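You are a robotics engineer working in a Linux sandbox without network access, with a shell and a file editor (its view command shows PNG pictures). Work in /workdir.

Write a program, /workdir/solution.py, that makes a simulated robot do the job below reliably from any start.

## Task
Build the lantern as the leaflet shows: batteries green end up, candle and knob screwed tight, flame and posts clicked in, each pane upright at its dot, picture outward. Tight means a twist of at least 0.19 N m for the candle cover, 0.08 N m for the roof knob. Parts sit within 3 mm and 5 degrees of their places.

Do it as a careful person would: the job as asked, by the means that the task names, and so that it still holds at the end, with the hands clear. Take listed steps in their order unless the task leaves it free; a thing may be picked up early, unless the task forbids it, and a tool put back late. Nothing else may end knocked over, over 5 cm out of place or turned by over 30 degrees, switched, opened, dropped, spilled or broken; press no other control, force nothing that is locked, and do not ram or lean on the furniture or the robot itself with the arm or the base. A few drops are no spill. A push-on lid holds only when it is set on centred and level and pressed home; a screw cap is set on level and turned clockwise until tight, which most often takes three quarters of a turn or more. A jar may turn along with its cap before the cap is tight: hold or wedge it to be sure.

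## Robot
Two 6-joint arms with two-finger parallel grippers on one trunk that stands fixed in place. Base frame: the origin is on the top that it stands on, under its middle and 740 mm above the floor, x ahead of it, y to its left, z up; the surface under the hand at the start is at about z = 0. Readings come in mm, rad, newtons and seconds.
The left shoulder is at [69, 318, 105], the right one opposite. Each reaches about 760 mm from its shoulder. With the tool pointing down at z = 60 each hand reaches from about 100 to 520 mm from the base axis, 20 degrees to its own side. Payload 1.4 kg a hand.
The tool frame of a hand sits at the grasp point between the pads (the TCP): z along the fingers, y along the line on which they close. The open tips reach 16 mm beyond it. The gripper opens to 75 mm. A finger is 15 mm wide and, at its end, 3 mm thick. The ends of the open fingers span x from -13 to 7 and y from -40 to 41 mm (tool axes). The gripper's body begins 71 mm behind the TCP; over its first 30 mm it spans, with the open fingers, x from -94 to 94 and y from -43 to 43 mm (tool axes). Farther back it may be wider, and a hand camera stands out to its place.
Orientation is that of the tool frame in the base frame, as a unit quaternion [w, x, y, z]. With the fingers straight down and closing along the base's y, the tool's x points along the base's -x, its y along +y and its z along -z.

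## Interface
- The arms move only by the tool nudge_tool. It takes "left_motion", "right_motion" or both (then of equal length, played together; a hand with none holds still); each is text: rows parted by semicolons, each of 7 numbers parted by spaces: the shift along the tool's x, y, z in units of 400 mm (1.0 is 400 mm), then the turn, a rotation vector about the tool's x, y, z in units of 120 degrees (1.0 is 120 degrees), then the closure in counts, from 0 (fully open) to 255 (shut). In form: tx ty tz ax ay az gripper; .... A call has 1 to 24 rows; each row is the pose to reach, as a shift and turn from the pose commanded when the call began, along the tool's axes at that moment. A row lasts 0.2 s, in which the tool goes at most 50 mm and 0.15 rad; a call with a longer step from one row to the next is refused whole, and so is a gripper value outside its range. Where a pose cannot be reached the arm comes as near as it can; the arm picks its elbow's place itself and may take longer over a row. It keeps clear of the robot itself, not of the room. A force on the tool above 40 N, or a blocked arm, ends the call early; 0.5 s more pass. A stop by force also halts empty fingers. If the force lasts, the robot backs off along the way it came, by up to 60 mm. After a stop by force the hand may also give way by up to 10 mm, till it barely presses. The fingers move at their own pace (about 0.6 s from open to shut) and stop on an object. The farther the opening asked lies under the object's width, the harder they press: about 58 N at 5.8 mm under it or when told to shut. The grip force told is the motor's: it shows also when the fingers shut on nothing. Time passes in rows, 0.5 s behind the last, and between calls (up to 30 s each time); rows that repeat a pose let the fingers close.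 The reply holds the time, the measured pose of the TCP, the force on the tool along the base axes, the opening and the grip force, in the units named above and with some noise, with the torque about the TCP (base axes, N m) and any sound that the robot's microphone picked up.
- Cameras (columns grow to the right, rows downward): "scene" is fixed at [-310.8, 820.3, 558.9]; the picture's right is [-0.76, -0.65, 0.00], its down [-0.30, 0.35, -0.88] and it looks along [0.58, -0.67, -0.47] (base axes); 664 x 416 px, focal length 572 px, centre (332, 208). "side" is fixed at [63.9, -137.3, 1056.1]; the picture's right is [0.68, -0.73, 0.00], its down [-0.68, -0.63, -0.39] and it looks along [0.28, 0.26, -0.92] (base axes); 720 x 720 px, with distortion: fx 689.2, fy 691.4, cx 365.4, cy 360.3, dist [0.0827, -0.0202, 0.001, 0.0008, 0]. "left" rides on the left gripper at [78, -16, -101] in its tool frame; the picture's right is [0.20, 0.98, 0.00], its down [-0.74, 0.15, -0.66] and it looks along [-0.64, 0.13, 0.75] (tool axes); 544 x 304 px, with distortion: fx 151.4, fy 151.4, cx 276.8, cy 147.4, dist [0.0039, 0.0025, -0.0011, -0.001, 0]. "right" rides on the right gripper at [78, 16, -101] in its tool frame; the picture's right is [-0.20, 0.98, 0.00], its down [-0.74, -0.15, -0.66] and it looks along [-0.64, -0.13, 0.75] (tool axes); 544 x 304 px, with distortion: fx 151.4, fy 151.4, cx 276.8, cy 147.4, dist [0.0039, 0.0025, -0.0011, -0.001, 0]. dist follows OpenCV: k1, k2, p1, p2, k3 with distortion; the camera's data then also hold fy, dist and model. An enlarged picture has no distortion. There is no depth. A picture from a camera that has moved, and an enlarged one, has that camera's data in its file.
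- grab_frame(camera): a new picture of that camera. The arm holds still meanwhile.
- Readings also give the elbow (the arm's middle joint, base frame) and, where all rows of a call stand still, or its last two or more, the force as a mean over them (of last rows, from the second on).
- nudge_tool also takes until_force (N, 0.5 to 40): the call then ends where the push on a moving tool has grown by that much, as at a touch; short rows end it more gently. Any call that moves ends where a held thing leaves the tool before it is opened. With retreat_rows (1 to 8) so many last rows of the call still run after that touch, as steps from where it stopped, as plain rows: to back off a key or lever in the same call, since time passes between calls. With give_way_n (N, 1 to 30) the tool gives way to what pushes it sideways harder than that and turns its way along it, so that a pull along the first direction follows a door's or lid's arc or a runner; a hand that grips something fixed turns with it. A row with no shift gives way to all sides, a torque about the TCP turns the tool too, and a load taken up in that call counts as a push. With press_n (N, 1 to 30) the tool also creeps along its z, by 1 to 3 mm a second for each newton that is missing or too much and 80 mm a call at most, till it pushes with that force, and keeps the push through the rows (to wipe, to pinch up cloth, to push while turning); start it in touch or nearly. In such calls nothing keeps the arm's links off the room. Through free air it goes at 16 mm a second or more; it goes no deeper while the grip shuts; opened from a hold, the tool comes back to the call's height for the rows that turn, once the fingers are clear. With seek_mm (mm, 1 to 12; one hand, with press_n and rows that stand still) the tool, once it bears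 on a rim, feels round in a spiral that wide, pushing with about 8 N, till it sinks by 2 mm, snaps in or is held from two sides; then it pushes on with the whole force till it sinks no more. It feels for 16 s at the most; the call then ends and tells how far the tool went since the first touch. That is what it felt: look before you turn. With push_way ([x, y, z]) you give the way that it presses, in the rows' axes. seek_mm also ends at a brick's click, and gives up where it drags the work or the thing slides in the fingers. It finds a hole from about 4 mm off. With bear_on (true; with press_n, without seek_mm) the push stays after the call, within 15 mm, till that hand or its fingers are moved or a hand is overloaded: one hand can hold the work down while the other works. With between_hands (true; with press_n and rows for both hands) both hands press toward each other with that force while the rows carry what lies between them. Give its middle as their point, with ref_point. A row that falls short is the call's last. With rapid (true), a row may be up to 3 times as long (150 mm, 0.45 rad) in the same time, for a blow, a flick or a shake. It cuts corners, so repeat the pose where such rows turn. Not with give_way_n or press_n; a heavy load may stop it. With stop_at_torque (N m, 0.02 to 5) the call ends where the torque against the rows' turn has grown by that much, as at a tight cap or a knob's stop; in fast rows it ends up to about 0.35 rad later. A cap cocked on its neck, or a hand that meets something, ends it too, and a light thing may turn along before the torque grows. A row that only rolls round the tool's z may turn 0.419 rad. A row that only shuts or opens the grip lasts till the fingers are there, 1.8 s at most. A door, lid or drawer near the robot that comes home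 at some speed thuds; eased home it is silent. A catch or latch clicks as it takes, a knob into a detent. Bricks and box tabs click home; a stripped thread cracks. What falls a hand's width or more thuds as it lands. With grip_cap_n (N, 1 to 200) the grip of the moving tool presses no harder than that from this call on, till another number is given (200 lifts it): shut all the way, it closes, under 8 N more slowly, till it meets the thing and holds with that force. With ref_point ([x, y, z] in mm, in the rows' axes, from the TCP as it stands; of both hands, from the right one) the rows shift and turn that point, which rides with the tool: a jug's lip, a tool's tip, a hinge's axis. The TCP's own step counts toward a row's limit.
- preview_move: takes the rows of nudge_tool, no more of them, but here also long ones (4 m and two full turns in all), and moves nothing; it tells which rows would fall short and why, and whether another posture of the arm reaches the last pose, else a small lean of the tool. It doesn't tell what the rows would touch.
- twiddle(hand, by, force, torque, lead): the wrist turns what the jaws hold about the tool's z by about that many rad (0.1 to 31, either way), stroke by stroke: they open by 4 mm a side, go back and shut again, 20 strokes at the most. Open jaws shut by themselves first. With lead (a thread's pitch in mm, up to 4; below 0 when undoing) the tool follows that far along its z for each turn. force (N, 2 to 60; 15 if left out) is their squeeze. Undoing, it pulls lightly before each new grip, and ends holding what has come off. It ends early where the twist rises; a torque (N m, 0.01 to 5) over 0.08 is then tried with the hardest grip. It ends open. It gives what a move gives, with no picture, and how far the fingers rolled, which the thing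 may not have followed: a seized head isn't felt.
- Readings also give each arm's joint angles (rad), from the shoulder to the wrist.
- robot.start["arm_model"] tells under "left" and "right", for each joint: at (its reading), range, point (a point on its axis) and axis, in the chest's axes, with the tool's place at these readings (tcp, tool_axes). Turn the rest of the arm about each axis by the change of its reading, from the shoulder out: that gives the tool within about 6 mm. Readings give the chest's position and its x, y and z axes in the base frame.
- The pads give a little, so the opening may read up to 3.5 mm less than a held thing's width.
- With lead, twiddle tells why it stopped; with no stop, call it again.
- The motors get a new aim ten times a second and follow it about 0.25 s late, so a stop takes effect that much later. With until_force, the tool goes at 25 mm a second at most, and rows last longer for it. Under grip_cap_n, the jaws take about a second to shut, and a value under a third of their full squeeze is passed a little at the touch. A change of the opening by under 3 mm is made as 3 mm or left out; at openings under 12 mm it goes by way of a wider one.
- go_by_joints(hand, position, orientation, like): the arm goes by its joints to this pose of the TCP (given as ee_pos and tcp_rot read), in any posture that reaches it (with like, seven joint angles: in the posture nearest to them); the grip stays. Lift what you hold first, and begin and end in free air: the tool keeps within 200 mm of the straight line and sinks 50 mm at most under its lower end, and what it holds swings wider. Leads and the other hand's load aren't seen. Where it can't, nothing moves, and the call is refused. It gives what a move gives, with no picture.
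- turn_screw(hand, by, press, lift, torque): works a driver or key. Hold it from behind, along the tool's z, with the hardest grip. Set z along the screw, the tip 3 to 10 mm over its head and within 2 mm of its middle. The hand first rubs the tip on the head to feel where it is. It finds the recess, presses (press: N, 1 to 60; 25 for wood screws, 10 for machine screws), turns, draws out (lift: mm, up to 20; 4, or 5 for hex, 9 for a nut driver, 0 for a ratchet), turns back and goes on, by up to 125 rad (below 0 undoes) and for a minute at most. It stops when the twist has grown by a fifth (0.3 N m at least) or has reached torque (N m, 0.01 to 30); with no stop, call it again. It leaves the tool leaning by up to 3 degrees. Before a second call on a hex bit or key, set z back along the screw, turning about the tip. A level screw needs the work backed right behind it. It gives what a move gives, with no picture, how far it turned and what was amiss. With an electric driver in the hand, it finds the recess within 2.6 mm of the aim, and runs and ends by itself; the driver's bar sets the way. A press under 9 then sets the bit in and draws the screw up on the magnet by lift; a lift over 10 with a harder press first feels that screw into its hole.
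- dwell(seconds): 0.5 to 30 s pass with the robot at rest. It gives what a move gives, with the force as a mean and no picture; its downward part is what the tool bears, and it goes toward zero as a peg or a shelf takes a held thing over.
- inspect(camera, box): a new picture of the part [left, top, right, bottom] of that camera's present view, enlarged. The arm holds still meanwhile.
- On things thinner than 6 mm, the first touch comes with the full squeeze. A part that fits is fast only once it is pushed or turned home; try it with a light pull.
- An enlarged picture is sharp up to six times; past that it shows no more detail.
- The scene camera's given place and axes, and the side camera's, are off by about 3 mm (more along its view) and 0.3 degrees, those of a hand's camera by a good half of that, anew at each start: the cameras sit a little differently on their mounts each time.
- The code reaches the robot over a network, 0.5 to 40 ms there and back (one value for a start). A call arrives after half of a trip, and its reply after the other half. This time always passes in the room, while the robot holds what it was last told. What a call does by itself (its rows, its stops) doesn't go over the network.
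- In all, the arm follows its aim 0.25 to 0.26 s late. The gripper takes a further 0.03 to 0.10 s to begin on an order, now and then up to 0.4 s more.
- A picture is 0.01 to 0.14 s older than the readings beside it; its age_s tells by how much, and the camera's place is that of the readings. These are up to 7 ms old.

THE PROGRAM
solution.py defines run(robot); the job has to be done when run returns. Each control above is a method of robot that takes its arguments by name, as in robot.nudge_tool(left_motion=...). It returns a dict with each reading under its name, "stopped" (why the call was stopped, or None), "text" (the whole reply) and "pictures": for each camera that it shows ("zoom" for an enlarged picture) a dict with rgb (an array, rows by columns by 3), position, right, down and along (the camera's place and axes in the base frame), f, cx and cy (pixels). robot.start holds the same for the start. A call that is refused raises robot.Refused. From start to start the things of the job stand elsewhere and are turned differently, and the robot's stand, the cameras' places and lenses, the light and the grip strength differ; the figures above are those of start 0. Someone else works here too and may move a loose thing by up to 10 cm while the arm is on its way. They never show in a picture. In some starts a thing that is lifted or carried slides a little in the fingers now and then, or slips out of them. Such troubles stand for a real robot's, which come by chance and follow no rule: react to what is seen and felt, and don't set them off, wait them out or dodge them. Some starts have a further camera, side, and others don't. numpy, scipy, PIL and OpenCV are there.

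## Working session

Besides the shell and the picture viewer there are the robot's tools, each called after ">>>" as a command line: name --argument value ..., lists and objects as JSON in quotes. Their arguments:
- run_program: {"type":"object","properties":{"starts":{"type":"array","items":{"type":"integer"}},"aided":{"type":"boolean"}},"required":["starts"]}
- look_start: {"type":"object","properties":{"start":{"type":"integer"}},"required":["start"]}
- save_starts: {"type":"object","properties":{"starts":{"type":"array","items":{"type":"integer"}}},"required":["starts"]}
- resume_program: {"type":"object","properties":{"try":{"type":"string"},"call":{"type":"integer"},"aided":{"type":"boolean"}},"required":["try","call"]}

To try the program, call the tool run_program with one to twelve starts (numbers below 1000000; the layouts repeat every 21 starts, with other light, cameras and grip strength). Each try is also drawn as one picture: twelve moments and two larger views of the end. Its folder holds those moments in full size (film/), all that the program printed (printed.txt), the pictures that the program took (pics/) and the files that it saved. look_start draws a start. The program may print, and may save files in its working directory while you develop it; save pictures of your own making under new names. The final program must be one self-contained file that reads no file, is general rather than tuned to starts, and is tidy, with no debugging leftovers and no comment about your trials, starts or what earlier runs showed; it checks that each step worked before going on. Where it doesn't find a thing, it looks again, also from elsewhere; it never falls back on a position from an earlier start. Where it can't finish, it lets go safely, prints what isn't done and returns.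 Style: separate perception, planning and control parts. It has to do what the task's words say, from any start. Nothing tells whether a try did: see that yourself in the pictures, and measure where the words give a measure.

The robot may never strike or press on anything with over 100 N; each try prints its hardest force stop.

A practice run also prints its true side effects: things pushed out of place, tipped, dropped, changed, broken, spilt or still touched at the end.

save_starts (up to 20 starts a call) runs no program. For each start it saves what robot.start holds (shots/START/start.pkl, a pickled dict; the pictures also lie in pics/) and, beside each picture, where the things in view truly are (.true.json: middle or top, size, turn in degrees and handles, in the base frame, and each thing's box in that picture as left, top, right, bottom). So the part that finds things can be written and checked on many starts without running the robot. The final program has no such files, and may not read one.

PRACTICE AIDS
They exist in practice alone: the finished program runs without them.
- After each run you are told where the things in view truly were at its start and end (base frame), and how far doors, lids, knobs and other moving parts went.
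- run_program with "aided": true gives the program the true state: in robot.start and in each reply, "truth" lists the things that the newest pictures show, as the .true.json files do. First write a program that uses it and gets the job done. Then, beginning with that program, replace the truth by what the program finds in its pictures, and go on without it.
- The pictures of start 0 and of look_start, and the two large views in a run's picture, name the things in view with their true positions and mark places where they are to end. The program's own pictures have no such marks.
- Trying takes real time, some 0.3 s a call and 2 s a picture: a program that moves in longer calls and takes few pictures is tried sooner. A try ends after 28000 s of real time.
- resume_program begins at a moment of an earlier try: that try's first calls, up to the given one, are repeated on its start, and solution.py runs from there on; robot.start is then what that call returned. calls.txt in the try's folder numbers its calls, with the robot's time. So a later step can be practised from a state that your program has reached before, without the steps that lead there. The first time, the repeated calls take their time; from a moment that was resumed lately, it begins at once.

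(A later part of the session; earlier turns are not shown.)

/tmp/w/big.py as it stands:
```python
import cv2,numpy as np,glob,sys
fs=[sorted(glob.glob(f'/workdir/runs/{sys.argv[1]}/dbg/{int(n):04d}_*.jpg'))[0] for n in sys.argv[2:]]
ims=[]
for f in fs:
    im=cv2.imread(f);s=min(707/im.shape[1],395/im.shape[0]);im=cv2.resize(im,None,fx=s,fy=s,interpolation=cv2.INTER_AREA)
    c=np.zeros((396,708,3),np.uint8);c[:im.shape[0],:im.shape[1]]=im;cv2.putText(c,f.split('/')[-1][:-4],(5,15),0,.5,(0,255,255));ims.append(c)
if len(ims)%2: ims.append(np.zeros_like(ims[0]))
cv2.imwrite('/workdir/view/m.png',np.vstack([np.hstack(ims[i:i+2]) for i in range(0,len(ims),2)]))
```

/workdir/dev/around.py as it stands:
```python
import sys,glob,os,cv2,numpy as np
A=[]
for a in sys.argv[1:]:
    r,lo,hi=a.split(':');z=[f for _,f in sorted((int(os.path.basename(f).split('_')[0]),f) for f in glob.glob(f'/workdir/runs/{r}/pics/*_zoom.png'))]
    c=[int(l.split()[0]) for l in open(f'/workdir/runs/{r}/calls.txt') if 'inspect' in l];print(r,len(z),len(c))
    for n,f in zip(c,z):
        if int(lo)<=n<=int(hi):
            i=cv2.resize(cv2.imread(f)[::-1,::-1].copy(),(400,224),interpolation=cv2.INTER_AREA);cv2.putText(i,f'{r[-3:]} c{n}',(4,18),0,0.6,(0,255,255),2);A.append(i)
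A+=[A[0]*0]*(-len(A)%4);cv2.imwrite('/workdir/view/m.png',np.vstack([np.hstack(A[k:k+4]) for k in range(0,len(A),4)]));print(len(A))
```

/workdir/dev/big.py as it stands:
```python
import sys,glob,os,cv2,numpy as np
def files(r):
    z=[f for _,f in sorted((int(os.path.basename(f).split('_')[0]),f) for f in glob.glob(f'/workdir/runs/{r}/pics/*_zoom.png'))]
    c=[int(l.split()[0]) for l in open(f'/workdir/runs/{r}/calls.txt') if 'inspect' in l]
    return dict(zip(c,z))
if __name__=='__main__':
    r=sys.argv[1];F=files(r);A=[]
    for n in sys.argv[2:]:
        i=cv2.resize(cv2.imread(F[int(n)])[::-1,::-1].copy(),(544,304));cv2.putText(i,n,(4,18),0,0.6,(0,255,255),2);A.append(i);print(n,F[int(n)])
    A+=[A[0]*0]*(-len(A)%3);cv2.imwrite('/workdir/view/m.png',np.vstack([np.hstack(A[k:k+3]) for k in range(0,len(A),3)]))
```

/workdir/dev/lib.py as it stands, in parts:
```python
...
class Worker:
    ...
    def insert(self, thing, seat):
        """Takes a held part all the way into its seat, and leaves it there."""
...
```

```bash
cd /workdir && sed -n 556,592p runs/071_start244/calls.txt | tr '\n' ';'; python dev/around.py 071_start244:556:590
```

```text
556 499.4 s inspect;557 499.6 s inspect;558 501.0 s nudge_tool;559 501.0 s inspect;560 501.1 s inspect;561 503.5 s nudge_tool;562 503.5 s inspect;563 503.6 s inspect;564 505.2 s nudge_tool;565 506.5 s nudge_tool;566 507.5 s nudge_tool;567 507.5 s inspect;568 507.5 s inspect;569 509.5 s nudge_tool;570 510.7 s nudge_tool;571 510.7 s inspect;572 510.8 s inspect;573 512.9 s nudge_tool;574 514.0 s nudge_tool;575 514.1 s inspect;576 514.2 s inspect;577 516.6 s nudge_tool;578 517.8 s nudge_tool;579 517.8 s inspect;580 517.9 s inspect;581 519.0 s nudge_tool;582 520.0 s nudge_tool;583 521.8 s nudge_tool;584 521.8 s inspect;585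 522.0 s inspect;586 522.2 s inspect;587 522.3 s inspect;588 523.7 s nudge_tool;589 527.0 s nudge_tool;590 529.0 s nudge_tool;591 529.0 s inspect;592 529.0 s inspect;071_start244 1209 1209
20
```

View /workdir/view/m.png

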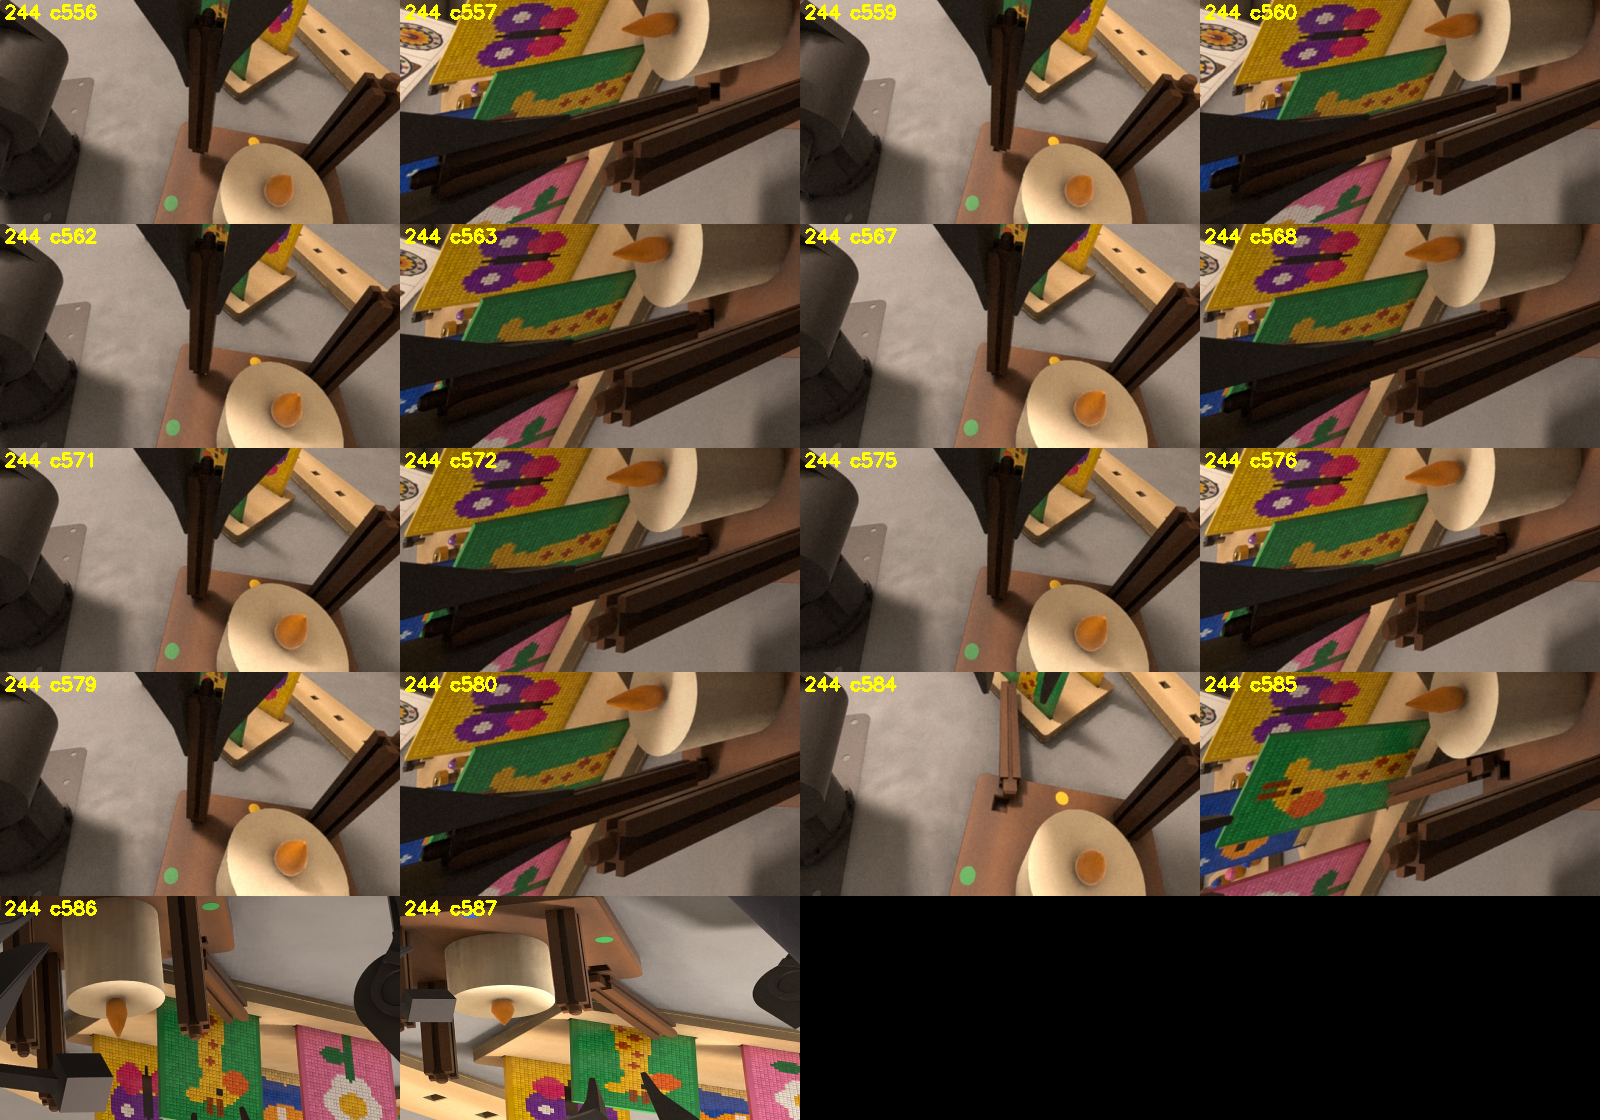

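```bash
cd /workdir && python - <<'E'
import sys;sys.path.insert(0,'dev')
from big import files
import cv2,numpy as np
F=files('071_start244');A=[]
for n in (560,563,568,580,585):
    i=cv2.imread(F[n])[::-1,::-1];h,w=i.shape[:2];x,y=int(w*.765),int(h*.43);A.append(cv2.resize((255*(i[y-45:y+45,x-45:x+45]/255)**0.55).astype(np.uint8),(320,320),interpolation=cv2.INTER_CUBIC))
for n in (559,562,567,579,584):
    i=cv2.imread(F[n])[::-1,::-1];h,w=i.shape[:2];x,y=int(w*.5),int(h*.65);A.append(cv2.resize((255*(i[y-45:y+45,x-45:x+45]/255)**0.55).astype(np.uint8),(320,320),interpolation=cv2.INTER_CUBIC))
cv2.imwrite('view/m.png',np.vstack([np.hstack(A[:5]),np.hstack(A[5:])]));print(i.shape)
E
cp view/m.png view/a.png; python dev/around.py 071_start247:7:15 071_start247:393:397 071_start247:1586:1603
```

```text
(307, 544, 3)
071_start247 1503 1503
071_start247 1503 1503
071_start247 1503 1503
24
```

View /workdir/view/a.png

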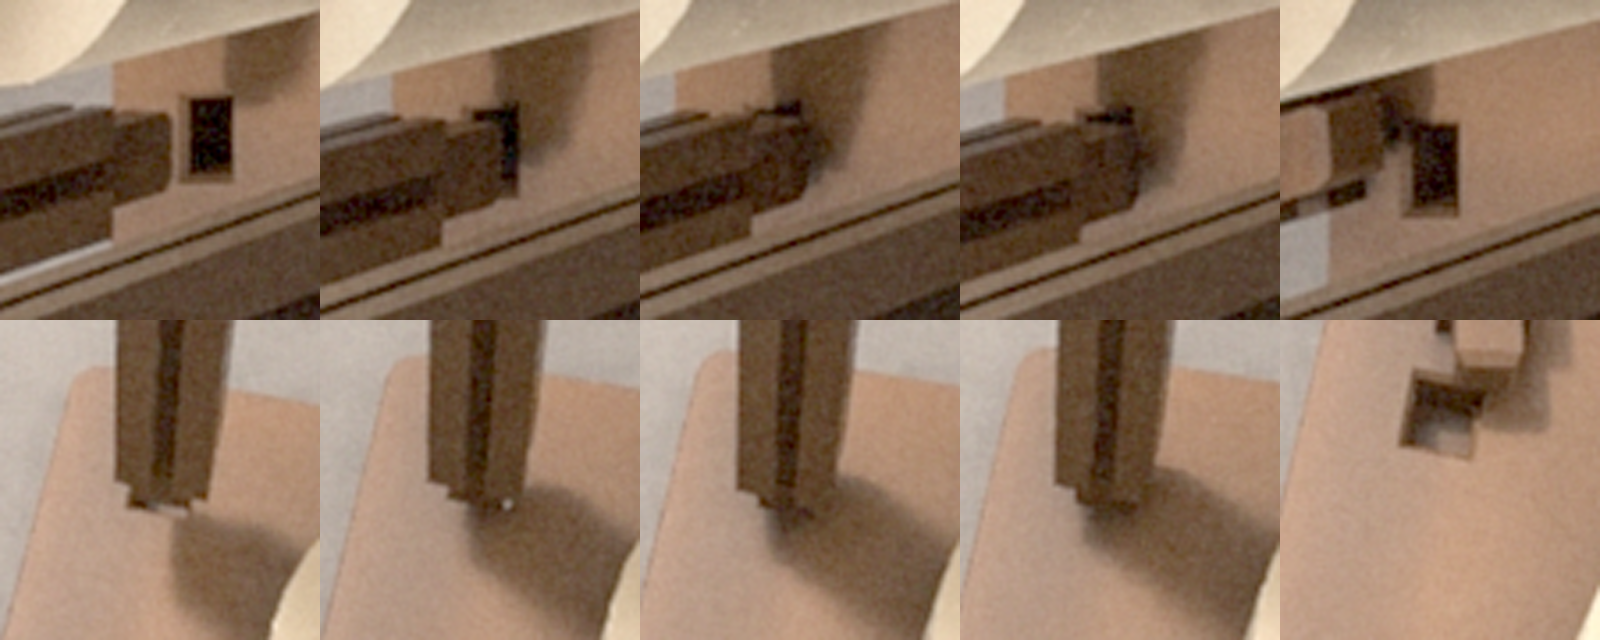

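View /workdir/view/m.png

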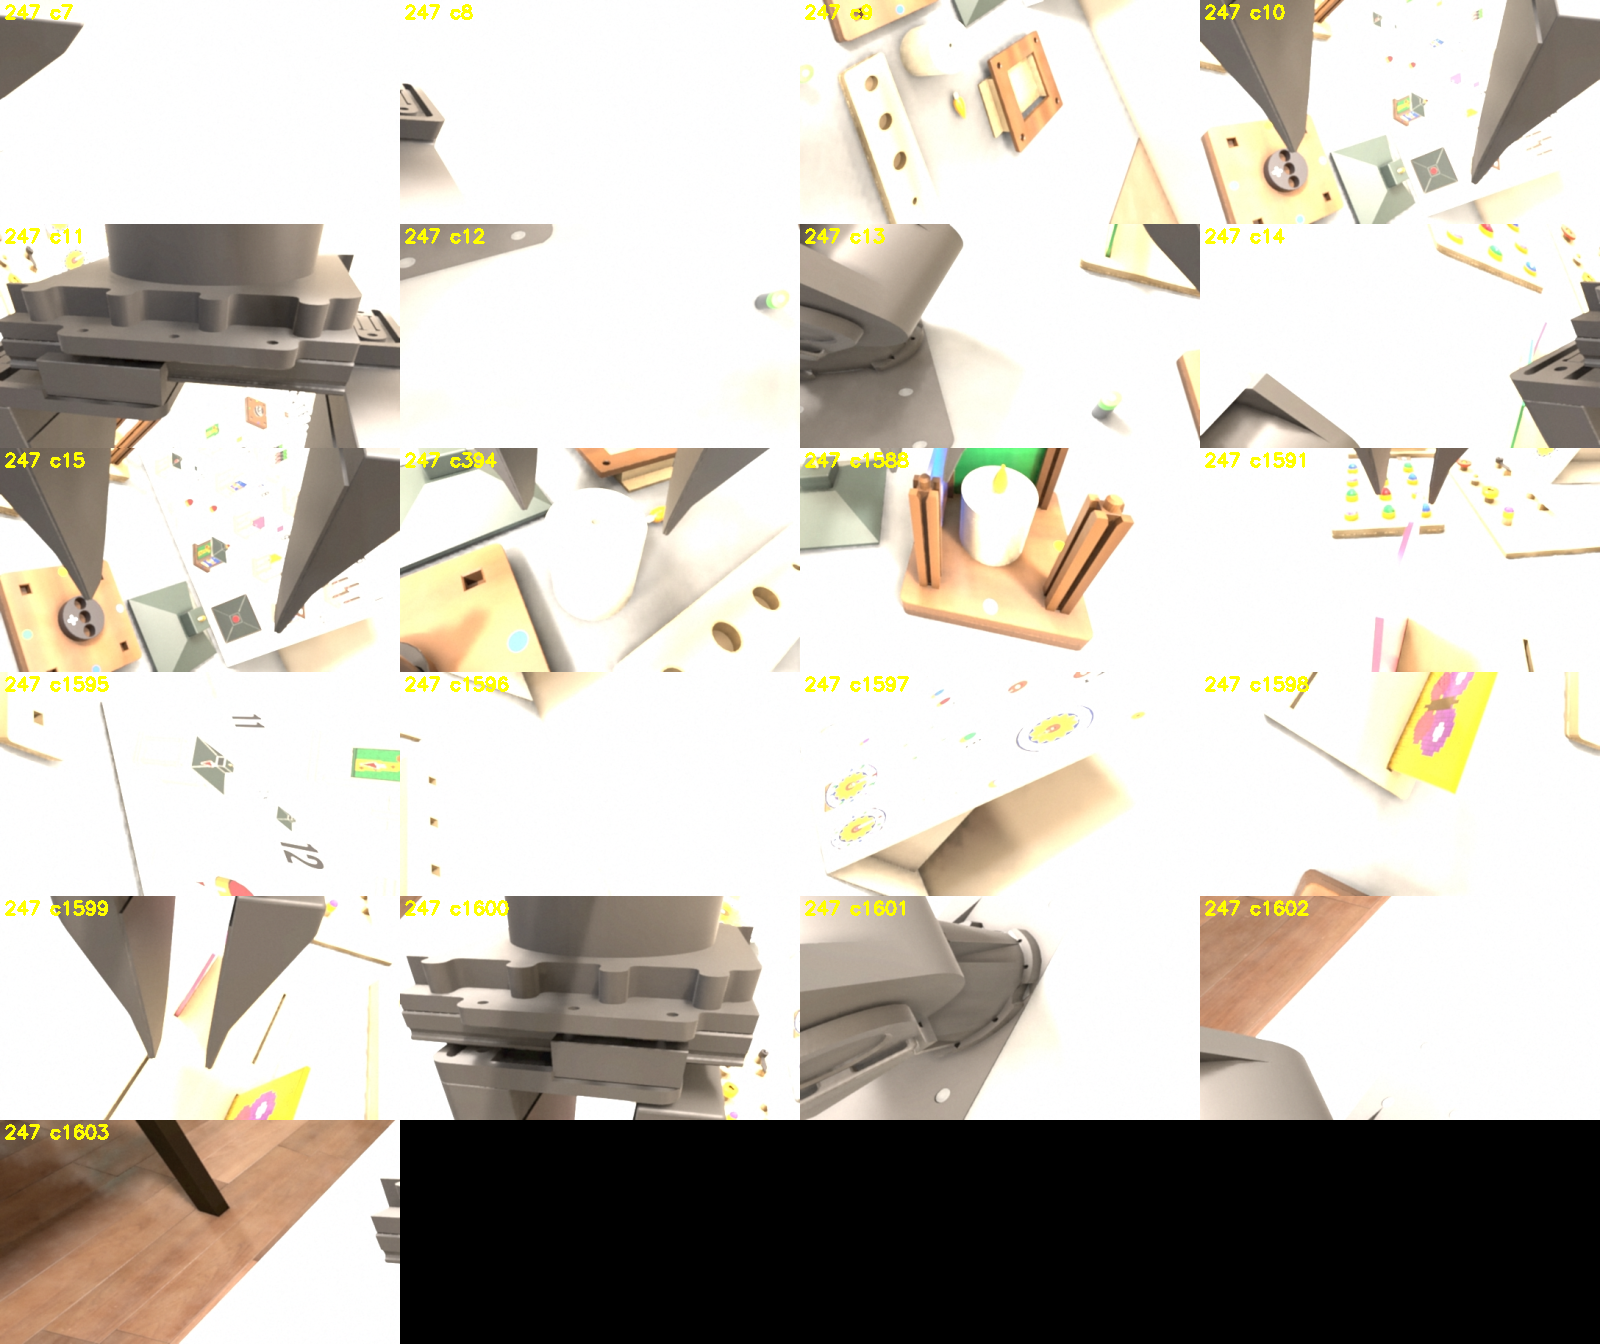

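```bash
cd /workdir && wc -l src/*.py solution.py && ls runs | tail -30 && cat src/k_skills.py
```

```text
   163 src/a_geometry.py
   185 src/b_shape.py
   124 src/c_parts.py
   166 src/d_robot.py
   288 src/e_fit.py
   234 src/f_belief.py
   179 src/g_eyes.py
   365 src/h_find.py
   524 src/i_plan.py
   203 src/j_control.py
   471 src/k_skills.py
   112 src/l_scout.py
   203 src/m_job.py
  3208 solution.py
  6425 total
068_start306
068_start307
068_start308
068_start309
068_start310
068_start311
069_start300
069_start301
069_start302
069_start303
069_start306
069_start308
070_start300
070_start301
070_start302
070_start303
070_start306
070_start308
071_start238
071_start240
071_start241
071_start242
071_start243
071_start244
071_start245
071_start246
071_start247
071_start248
071_start249
071_start250


# ============================================================================
# Control: handling parts
# ============================================================================

def squeezed(kind, T, tool, grip):
    """Where a thing at T ends when the fingers of this tool close on it; one that is met askew may stay half so."""
    across = tool[:3, 1]
    T = about(apply(tool, (0, 0, 10)), turn_onto(T[:3, :3] @ (grip[:3, 1] * (1, 1, 0.5)), across)) @ T
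    middle = apply(T, grip[:3, 3] if kind.folds else kind.holds[0][0])
    return shift(*across * ((tool[:3, 3] - middle) @ across)) @ T


class Worker:
    """Takes, carries and seats parts, looking before and after each move."""

    def __init__(self, belief, eyes, arms):
        self.belief, self.eyes, self.arms = belief, eyes, arms
        self.clicks_before, self.grip = 0, None

    # ---- looking

    def outline(self, thing):
        return apply(self.belief.frame(thing), np.vstack([thing.kind.corners, thing.kind.middle]))

    def check(self, cameras, thing, may_hide=False):
        """Looks at a thing, which has to be about where it is believed to be; a pane in the lantern may show by its posts alone."""
        posts = [t for t in self.belief.family(root_of(thing)) if t.kind is POST and thing.kind in PANES.values()]
        shares = self.eyes.look(cameras, [thing] + posts, self.outline(thing))
        if shares.get(thing, max(shares.values(), default=may_hide)) < Eyes.ENOUGH:
            raise Lost(thing)

    def watch(self, hand, point, things, postures_to_come):
        """Brings the other hand's camera to look at a point from the side."""
        belief, mate = self.belief, OTHER[hand]
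        own = unit((self.eyes.eye(hand)[:3, 3] - point)[:2])

        def wish(offsets):
            distance = np.linalg.norm(offsets, axis=1)
            return ((distance - 200) / 110) ** 2 + ((offsets[:, 2] / distance - 0.45) / 0.3) ** 2 + 1.5 * (unit(offsets[:, :2]) @ own) ** 2

        room = Room(belief, mate, other=np.vstack([belief.posture(hand), postures_to_come]))
        way = way_to_see(self.eyes, mate, [point], wish, room, belief.balls(hand), things, 32.0)
        if way is not None:
            self.arms.go(mate, way[-1], known=way)

    def study_joint(self, cameras, thing, seat):
        """Looks at a part together with what it goes into."""
        mouth = seat.place(self.belief) @ shift(0, 0, seat.mouths[0] + thing.kind.low[2])
        points = np.vstack([self.outline(thing), apply(mouth, ring(max(thing.kind.radius, 45), 0))])
        return self.eyes.look(cameras, [thing] + seat.marks, points, 10)

    def confirm(self, cameras, thing, seat, shares=()):
        """Studies a joint, and makes sure that both of its sides have been seen."""
        shares = dict(shares)
        for some in (cameras, ["scene", "side"]):
            for seen, share in self.study_joint(some, thing, seat).items():
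                shares[seen] = max(share, shares.get(seen, 0))
            missing = [] if shares.get(thing, 0) >= Eyes.ENOUGH else [thing]
            if max(shares.get(mark, 0) for mark in seat.marks) < Eyes.ENOUGH:
                missing.insert(0, root_of(seat.parent))
            if not missing:
                return
        raise Lost(missing[0])

    def offset(self, thing, seat):
        """How far a part is from its seat: sideways at its worst corner, and in height."""
        kind = thing.kind
        T = inverse(seat.place(self.belief)) @ self.belief.frame(thing)
        feet = kind.corners[::2] if kind.folds else vec(0, 0, kind.low[2])[None]
        moves = apply(T, feet) - feet
        return float(np.linalg.norm(moves[:, :2], axis=1).max()), float(moves[:, 2].mean())

    def seated(self, seat):
        aside, height = self.offset(seat.occupant, seat)
        return aside < 2 and -3 < height < 1.5 and tilt_of(self.belief.frame(seat.occupant)) < 3.5 * DEG

    def filled(self, seat):
        """Whether a part sits right in a seat, and has been made fast if the seat asks for that."""
        return seat.occupant is not None and (seat.fast or not (seat.clicks or seat.twist)) and self.seated(seat)

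    def entered(self, seat):
        aside, height = self.offset(seat.occupant, seat)
        return aside < 2.5 and height < seat.mouths[-1] - 1.5 and (seat.clicks or tilt_of(self.belief.frame(seat.occupant)) < 8 * DEG)

    def touched(self, thing, seat, much=1.0):
        """Allows for a part and the lantern having shifted in a contact."""
        self.belief.loosen(root_of(seat.parent), much * spreads(0.7, 0, 0, 0.01))
        if seat.parent.kind in (FRAME, ROOF):
            self.belief.loosen(seat.parent, much * spreads(0.2, 0.4, 0.003, 0.003))
        if thing.parent in HANDS:
            self.belief.loosen(thing, much * vec(0.4, 0.2, 0.4, 0.01, 0.02, 0.005), self.belief.frame(thing.parent) @ shift(0, 0, 6))

    # ---- taking and letting go

    def reach(self, hand, tool, opening=None):
        """Takes a hand to a pose, with the other one out of the way."""
        goal = self.arms.postures_for(hand, tool)[0]
        if travel(self.belief.posture(OTHER[hand]), REST) > 60:
            self.arms.go(OTHER[hand], REST)
        self.arms.go(hand, goal, opening)
        self.arms.learn_sag(hand)

    def straddle(self, thing, hand, grip):
        """Comes down on a thing by sight, with the fingers open."""
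        belief, arms, kind = self.belief, self.arms, thing.kind

        def tool(height):
            return raised(belief.foot(hand), belief.frame(thing) @ grip, height)

        hover = float(hover_for(kind, belief.frame(thing), tool(0)))
        opening = grasp_costs(belief, hand, thing, tool(0))[1]
        thing.tried.append(tool(0))
        self.reach(hand, tool(hover), opening)
        self.check([hand], thing)
        for height in (hover - 10, 10):
            arms.hover(hand, tool(height))
            self.check([hand], thing, may_hide=True)
        for way in ((8, 0), (0,), (0,)):
            arms.creep(hand, *(tool(height) for height in way), step=4)
            self.eyes.look([hand], [thing], self.outline(thing))
            miss = apply(inverse(tool(0)) @ belief.frame(hand), (0, 0, 8)) - (0, 0, 8)
            trace("miss", miss.round(1))
            if math.hypot(miss[0], miss[2]) < 3.5 and abs(miss[1]) < 5:
                return
            if norm(miss) > 6:
                break
        raise Trouble(f"the fingers do not come down round the {kind.name}")

    def grasp(self, thing, hand, grip):
        self.straddle(thing, hand, grip)
        self.shut(thing, hand)

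    def shut(self, thing, hand):
        self.arms.set_opening(hand, 0)
        if abs(self.belief.opening[hand] - thing.kind.width + 1.5) > 3.5:
            raise Lost(thing)

    def take_hold(self, thing, hand, grip):
        """Takes in that a thing now rides between the fingers."""
        belief = self.belief
        T, self.grip = squeezed(thing.kind, belief.frame(thing), belief.frame(hand), grip), grip
        belief.put(thing, T, vec(0.7, 0.15, 0.7, 0.01, 0.03, 0.01), hand, belief.frame(hand) @ shift(0, 0, 6))
        belief.loosen(thing, abs(grip[2, 1]) * spreads(3, 0, 0, 0.5), shift(*apply(T, thing.kind.middle)))

    def lift(self, hand, height):
        self.arms.hover(hand, *(raised(self.belief.foot(hand), self.belief.frame(hand), z) for z in (16, height)), step=9)

    def take_up(self, thing, hand, grip):
        """Lifts a thing on which the fingers have shut, and looks how it hangs."""
        self.take_hold(thing, hand, grip)
        self.lift(hand, 40)
        self.belief.jolt(thing, 0.3)
        self.eyes.look([hand], [thing], self.outline(thing))

    def pick(self, thing, hand, grip):
        self.grasp(thing, hand, grip)
        thing.home = thing.home or (thing.parent, thing.local)
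        self.take_up(thing, hand, grip)

    def let_go(self, thing, hand):
        """Opens the fingers and lifts them clear of a thing."""
        self.arms.set_opening(hand, max(release_for(thing.kind), self.belief.opening[hand] + 8))
        self.lift(hand, float(hover_for(thing.kind, self.belief.frame(thing), self.belief.frame(hand))))

    def leave_in(self, thing, seat, height):
        """Takes in that a part now stands in its seat, at about this height."""
        self.belief.put(thing, seat.place(self.belief) @ shift(0, 0, height), spreads(0.6, 3, 0.02, 0.015), seat.parent)
        seat.occupant = thing

    def release(self, thing, seat):
        """Leaves a held part in its seat, and looks how it sits there."""
        hand = thing.parent
        self.leave_in(thing, seat, max(self.offset(thing, seat)[1], 0))
        self.arms.relax(hand)
        self.let_go(thing, hand)
        self.touched(thing, seat)
        self.confirm([hand, OTHER[hand]], thing, seat)

    def withdraw(self, hand):
        """Lifts a hand straight up, with its fingers open if they hold nothing, until it is clear of things."""
        belief, arms = self.belief, self.arms
        if not belief.held(hand) and not arms.gentle(hand):
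            arms.set_opening(hand, belief.opening[hand] + 14)
        room, tool = Room(belief, hand), belief.frame(hand)
        Q = eased_postures(room.foot, [shift(0, 0, z) @ tool for z in range(0, 160, 10)], room.error)
        Q = Q[:max(np.argmin(np.append(room.slack(Q) > 0.0, False)), 1)]
        gaps = room.clearance(np.nan_to_num(Q), 0.5)
        rise = 10 * np.argmax(np.minimum(gaps, 20))
        if rise:
            arms.line(hand, shift(0, 0, rise) @ tool, step=8)

    def find_in_hand(self, thing):
        """Looks with both hands' cameras how a thing has slid in the fingers."""
        hand = thing.parent
        self.watch(hand, self.outline(thing)[-1], [thing], np.zeros((0, 6)))
        for much, least in ((0.2, Eyes.GOOD), (1.0, Eyes.ENOUGH), (2.0, Eyes.ENOUGH)):
            self.belief.jolt(thing, much)
            if self.eyes.look([OTHER[hand], hand], [thing], self.outline(thing), 25).get(thing, 0) >= least:
                return
        raise Lost(thing)

    # ---- seating

    def tool_for(self, thing, seat, height):
        return seat.place(self.belief) @ shift(0, 0, height) @ inverse(thing.local)

    def approach(self, thing, seat):
        """Brings a held part over its seat, turned as suits the arm, with the other hand watching."""
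        belief, hand, kind, top = self.belief, thing.parent, thing.kind, seat.mouths[0]
        cost = turn_costs(belief, thing, seat)
        if not np.isfinite(cost).any():
            raise Trouble(f"the {kind.name} cannot reach its seat in this grip")
        seat.local = seat.local @ likenesses(kind)[cost.argmin()]
        self.reach(hand, self.tool_for(thing, seat, top + 14))
        self.touched(thing, seat, 2)
        shares = self.study_joint([hand], thing, seat)
        lower = postures(belief.foot(hand), np.array([self.tool_for(thing, seat, z) for z in (0, top / 2)]))
        self.watch(hand, apply(seat.place(belief), (0, 0, top + kind.low[2])), [thing, seat.parent], lower)
        self.confirm([OTHER[hand]], thing, seat, shares)

    def gauge(self, thing, seat, touched=0.0):
        """Looks with both hands' cameras how far a held part is from its seat, after a contact that was so hard."""
        self.touched(thing, seat, touched)
        self.study_joint([thing.parent, OTHER[thing.parent]], thing, seat)
        return self.offset(thing, seat)

    def aim(self, thing, seat, mouth):
        """Brings a held part to hang just over an opening, well centred. Tells its height."""
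        self.arms.hover(thing.parent, self.tool_for(thing, seat, mouth + 4.5), step=8)
        for leeway in (0.0, 0.15, 0.3, 1.5, 3.0):
            aside, height = self.gauge(thing, seat)
            trace("aim", (aside, height - mouth))
            if aside < seat.play + leeway and height < mouth + 6.5 + 3 * leeway:
                return height
            self.arms.creep(thing.parent, self.tool_for(thing, seat, mouth + 3))
        raise Trouble(f"the {thing.kind.name} cannot be brought over its seat")

    def enter(self, thing, seat, mouth):
        """Feels a held part into an opening, lifting and aiming anew when it lands on the rim."""
        arms, hand, snug = self.arms, thing.parent, thing.kind in (FLAME, KNOB)
        for _ in range(8):
            height = self.aim(thing, seat, mouth)
            arms.creep(hand, self.tool_for(thing, seat, height - 0.5), self.tool_for(thing, seat, mouth - 4.5))
            for newtons in (0, 4, 8):
                if newtons:
                    arms.press(hand, apply(self.belief.frame(thing), (0, 0, 0)), newtons)
                aside, height = self.gauge(thing, seat, 1)
                trace("down", newtons, (aside, height - mouth))
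                if height < mouth - 2.5 and aside < 2.5:
                    return
                if snug and (height < mouth - 0.8 and aside < 1.2 or newtons == 8 and aside < 0.6):
                    return
                if aside > seat.play + 0.8:
                    break
        raise Trouble(f"the {thing.kind.name} does not go in")

    def lower(self, thing, seat, goal):
        """Slides a part that has entered down to this height."""
        height = self.offset(thing, seat)[1]
        while height > goal + 30:
            self.arms.line(thing.parent, self.tool_for(thing, seat, height - 28), step=5)
            before, height = height, self.gauge(thing, seat, 1)[1]
            trace("lower", self.offset(thing, seat))
            if height > before - 8:
                raise Trouble(f"the {thing.kind.name} is stuck")
        self.arms.line(thing.parent, self.tool_for(thing, seat, goal), step=4)

    def push_home(self, thing, seat):
        """Pushes a held part down, harder each time, until it has clicked or has come to its floor."""
        arms, hand = self.arms, thing.parent
        for newtons in (12, 20, 27, 33) if seat.clicks else (3, 8, 16):
            if seat.clicks and tilt_of(self.belief.frame(thing)) > 4 * DEG:
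                arms.creep(hand, self.tool_for(thing, seat, self.offset(thing, seat)[1]))
            stopped = arms.press(hand, apply(self.belief.frame(thing), (0, 0, 0)), newtons)
            arms.relax(hand)
            height, clicked = self.gauge(thing, seat, 2)[1], arms.clicks > self.clicks_before
            trace("push", newtons, self.offset(thing, seat), clicked, round(tilt_of(self.belief.frame(thing)) / DEG))
            if height < 1.5 and (clicked or not seat.clicks) or height < 0.5 and newtons > 30:
                return True
            if stopped:
                break
        return False

    def fasten(self, thing, seat):
        """Pushes or screws home a held part that is in its seat, and lets go of it."""
        seat.fast = False
        thing.tried.append(self.belief.frame(thing.parent))
        try:
            seat.fast = self.screw(thing, seat) if seat.twist else self.push_home(thing, seat)
        finally:
            if thing.parent in HANDS:
                self.release(thing, seat)

    def insert(self, thing, seat):
        """Takes a held part all the way into its seat, and leaves it there."""
        self.approach(thing, seat)
        self.clicks_before = self.arms.clicks
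        for mouth in seat.mouths:
            if mouth != seat.mouths[0]:
                self.lower(thing, seat, mouth + 8)
            self.enter(thing, seat, mouth)
        if not seat.clicks and not seat.twist or self.offset(thing, seat)[1] > 7:
            self.lower(thing, seat, -2)
        self.fasten(thing, seat)

    def refit(self, thing, seat, hand, grip):
        """Takes hold again of a part that is in its seat but not home, and fastens it."""
        belief = self.belief
        T = belief.frame(thing)
        lower = postures(belief.foot(hand), np.array([shift(0, 0, z) @ T @ grip for z in (0, 40)]))
        self.grasp(thing, hand, grip)
        self.take_hold(thing, hand, grip)
        seat.local = seat.local @ turn_z(yaw_of(inverse(seat.place(belief)) @ belief.frame(thing)) * (thing.kind.folds == 0))
        self.clicks_before = self.arms.clicks
        try:
            self.watch(hand, T[:3, 3], [thing, seat.parent], lower)
        finally:
            self.fasten(thing, seat)

    def stand(self, thing, tool):
        """Lowers a held part onto the table, with the tool about at this pose."""
        belief, arms, hand, kind = self.belief, self.arms, thing.parent, thing.kind

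        def above(height):
            return shift(0, 0, height) @ on_table(kind, tool @ thing.local) @ inverse(thing.local)

        self.reach(hand, above(30))
        self.eyes.look([hand], [thing], self.outline(thing))
        arms.hover(hand, above(7))
        arms.line(hand, above(-2.5), step=2)
        arms.relax(hand)
        T = belief.frame(thing)
        belief.put(thing, on_table(kind, T if tilt_of(T) > 0.7 else flattened(T)), spreads(3, 0.3, 0.02, 0.06))

    def set_down(self, thing, tool):
        """Leaves a held part on the table."""
        hand = thing.parent
        self.stand(thing, tool)
        self.let_go(thing, hand)
        self.check([hand], thing)

    def straighten(self, thing, tool):
        """Rests a part that has slid in the fingers on the table, and takes it again as it was taken at first."""
        hand = thing.parent
        self.stand(thing, tool)
        self.arms.set_opening(hand, release_for(thing.kind))
        self.eyes.look([hand], [thing], self.outline(thing))
        self.arms.creep(hand, self.belief.frame(thing) @ self.grip, step=4)
        self.shut(thing, hand)
        self.take_up(thing, hand, self.grip)

    def square_up(self, thing, hand, grip):
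        """Turns a lying part that is met askew by nearly shutting the fingers on it; a hard squeeze might shoot it away.

        The knob is too stubby to turn for sure, so it is lifted in a light grip, to be laid down in the open.
        """
        belief, kind = self.belief, thing.kind
        self.straddle(thing, hand, grip)
        for gap in (12, 7, 2, -1.5)[:3 + (kind is KNOB)]:
            self.arms.set_opening(hand, kind.width + gap)
            if kind is KNOB and self.arms.squeeze(hand) > 8:
                return self.take_up(thing, hand, grip)
        belief.put(thing, on_table(kind, squeezed(kind, belief.frame(thing), belief.frame(hand), grip)), spreads(4, 0.3, 0.02, 0.4))
        self.let_go(thing, hand)
        return self.check([hand], thing)

    def shift_over(self, thing, hand, grip, tool):
        """Moves a part to another place on the table."""
        if abs(grip[2, 1]) > (0.4 if thing.kind is KNOB else 0.55):
            return self.square_up(thing, hand, grip)
        self.pick(thing, hand, grip)
        self.set_down(thing, tool)

    # ---- turning

    def arc(self, tool, centre, angle, room, proven=0.0):
        """Poses of a tool round an upright axis, as far toward this angle as the arm has room or has proven to have."""
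        steps = np.arange(1, int(abs(angle) / 0.1) + 1) * math.copysign(0.1, angle)
        tools = shift(*centre) @ turns(2, steps) @ shift(*-centre) @ tool
        Q = postures(room.foot, tools)
        own, slack = room.own_gap(np.nan_to_num(Q)), room.slack(Q)
        able = (slack > 0.05) & (Q[:, 2] > 0.5) & (room.clearance(np.nan_to_num(Q)) > 2) & (own >= np.minimum(own[:1], 16))
        passable = able | (np.abs(steps) < proven) & (slack > 0.01)
        ends = np.flatnonzero(able[:np.argmin(np.append(passable, False))])
        return tools[:ends.max(initial=-1) + 1]

    def regrip(self, thing, seat, room, gone):
        """Lets go of a part on its thread, after having turned it so far, and takes it again as far back as the arm goes."""
        belief, arms, hand = self.belief, self.arms, thing.parent

        def facing():
            T = belief.frame(thing)
            return T @ turn_z(yaw_of(inverse(T) @ belief.frame(hand) @ inverse(self.grip)))

        arms.relax(hand)
        belief.put(thing, seat.place(belief) @ shift(0, 0, self.offset(thing, seat)[1]), spreads(0.2, 0.4, 0.005), seat.parent)
        seat.occupant = thing
        arms.set_opening(hand, open_for(thing.kind))
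        T = facing()
        tools = self.arc(T @ self.grip, T[:3, 3], 4.2, room, gone)
        if len(tools):
            self.arms.swing(hand, tools, T[:3, 3])
        self.touched(thing, seat)
        self.confirm([OTHER[hand], hand], thing, seat)
        thing.local = inverse(belief.frame(seat.parent)) @ facing()
        arms.creep(hand, belief.frame(thing) @ self.grip)
        self.shut(thing, hand)
        self.take_hold(thing, hand, self.grip)

    def screw(self, thing, seat):
        """Turns a held part down its thread until it stands still under the seat's twist.

        The hand's push holds the lantern on the table, so the twist stays below what turns the lantern along.
        It gives up a grip in which the arm has hardly any room to turn.
        """
        belief, hand, base = self.belief, thing.parent, root_of(seat.parent)
        room = Room(belief, hand, open_for(thing.kind), ignore=[thing])
        firm = 45 * seat.twist - 2
        newtons, turned, height = 4.0, [0.0], self.offset(thing, seat)[1]
        while sum(turned) < 25 + 70 / seat.pitch and newtons < firm + 13:
            centre, free = belief.frame(thing)[:3, 3], ((height - 0.6) / seat.pitch - 0.25) * 2 * math.pi
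            span = 0.25 if newtons >= firm else np.clip(free / 2, 0.5, 4.2)
            tools = self.arc(belief.frame(hand), centre, -span - 0.01, room)
            stroke, stopped = 0.1 * len(tools), None
            if len(tools) >= 2:
                turned[-1] += stroke
                before, dragged = inverse(belief.frame(base)) @ belief.frame(thing), 0.3 * stroke * (stroke < 0.8)
                stopped = self.arms.swing(hand, tools, centre, newtons)
                felt = self.arms.reply[hand + "_ft_torque"][2]
                belief.put(base, belief.frame(base) @ turn_z(-dragged), spreads(1.5, 0.1, 0.002, max(dragged, 0.05)))
                self.touched(thing, seat)
                self.confirm([OTHER[hand], hand], thing, seat)
                gained = stroke + wrap(yaw_of(before) - yaw_of(inverse(belief.frame(base)) @ belief.frame(thing)) - stroke)
                height = self.offset(thing, seat)[1]
                trace("screw", (stroke, gained, felt, height))
                if gained < 0.3 * stroke and not stopped:
                    if newtons >= firm and felt >= seat.twist * (0.75 if newtons > firm + 3 else 1):
                        print(f"The {seat.name} stands still under a twist of {felt:.2f} N m.")
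                        return height < 1.1
                    newtons = max(newtons + 4, firm)
                elif height < 0.3 * seat.pitch - 0.1 or gained < 0.7 * stroke:
                    newtons = max(newtons, firm)
            if stopped or stroke < span - 0.1:
                if len(turned) > 3 and sum(turned[-3:]) < 0.9:
                    break
                self.regrip(thing, seat, room, 0.0 if stopped else turned[-1])
                turned.append(0.0)
        return False

    def slide(self, base, handles, goal):
        """Slides the lantern over the table to a pose, by one of the handles."""
        belief, arms = self.belief, self.arms
        for stretch in range(5):
            distance, angle = gap_between(belief.frame(base), goal)
            if distance < 10 and angle < 0.12:
                return
            hand, handle, grip, path = plan_slide(belief, base, handles, goal)
            if hand is None and stretch:
                return
            if hand is None:
                raise Trouble("the lantern cannot be slid")
            self.grasp(handle, hand, grip)
            start, tool = belief.frame(base), belief.frame(hand)
            self.arms.swing(hand, path @ inverse(path[0]) @ tool, tool[:3, 3])
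            arms.relax(hand)
            belief.put(base, flattened(belief.frame(hand) @ inverse(tool) @ start), spreads(3, 0.1, 0.002, 0.04))
            self.let_go(handle, hand)
            self.check([hand, "scene"], base)
            trace("slid", gap_between(belief.frame(base), goal))
```

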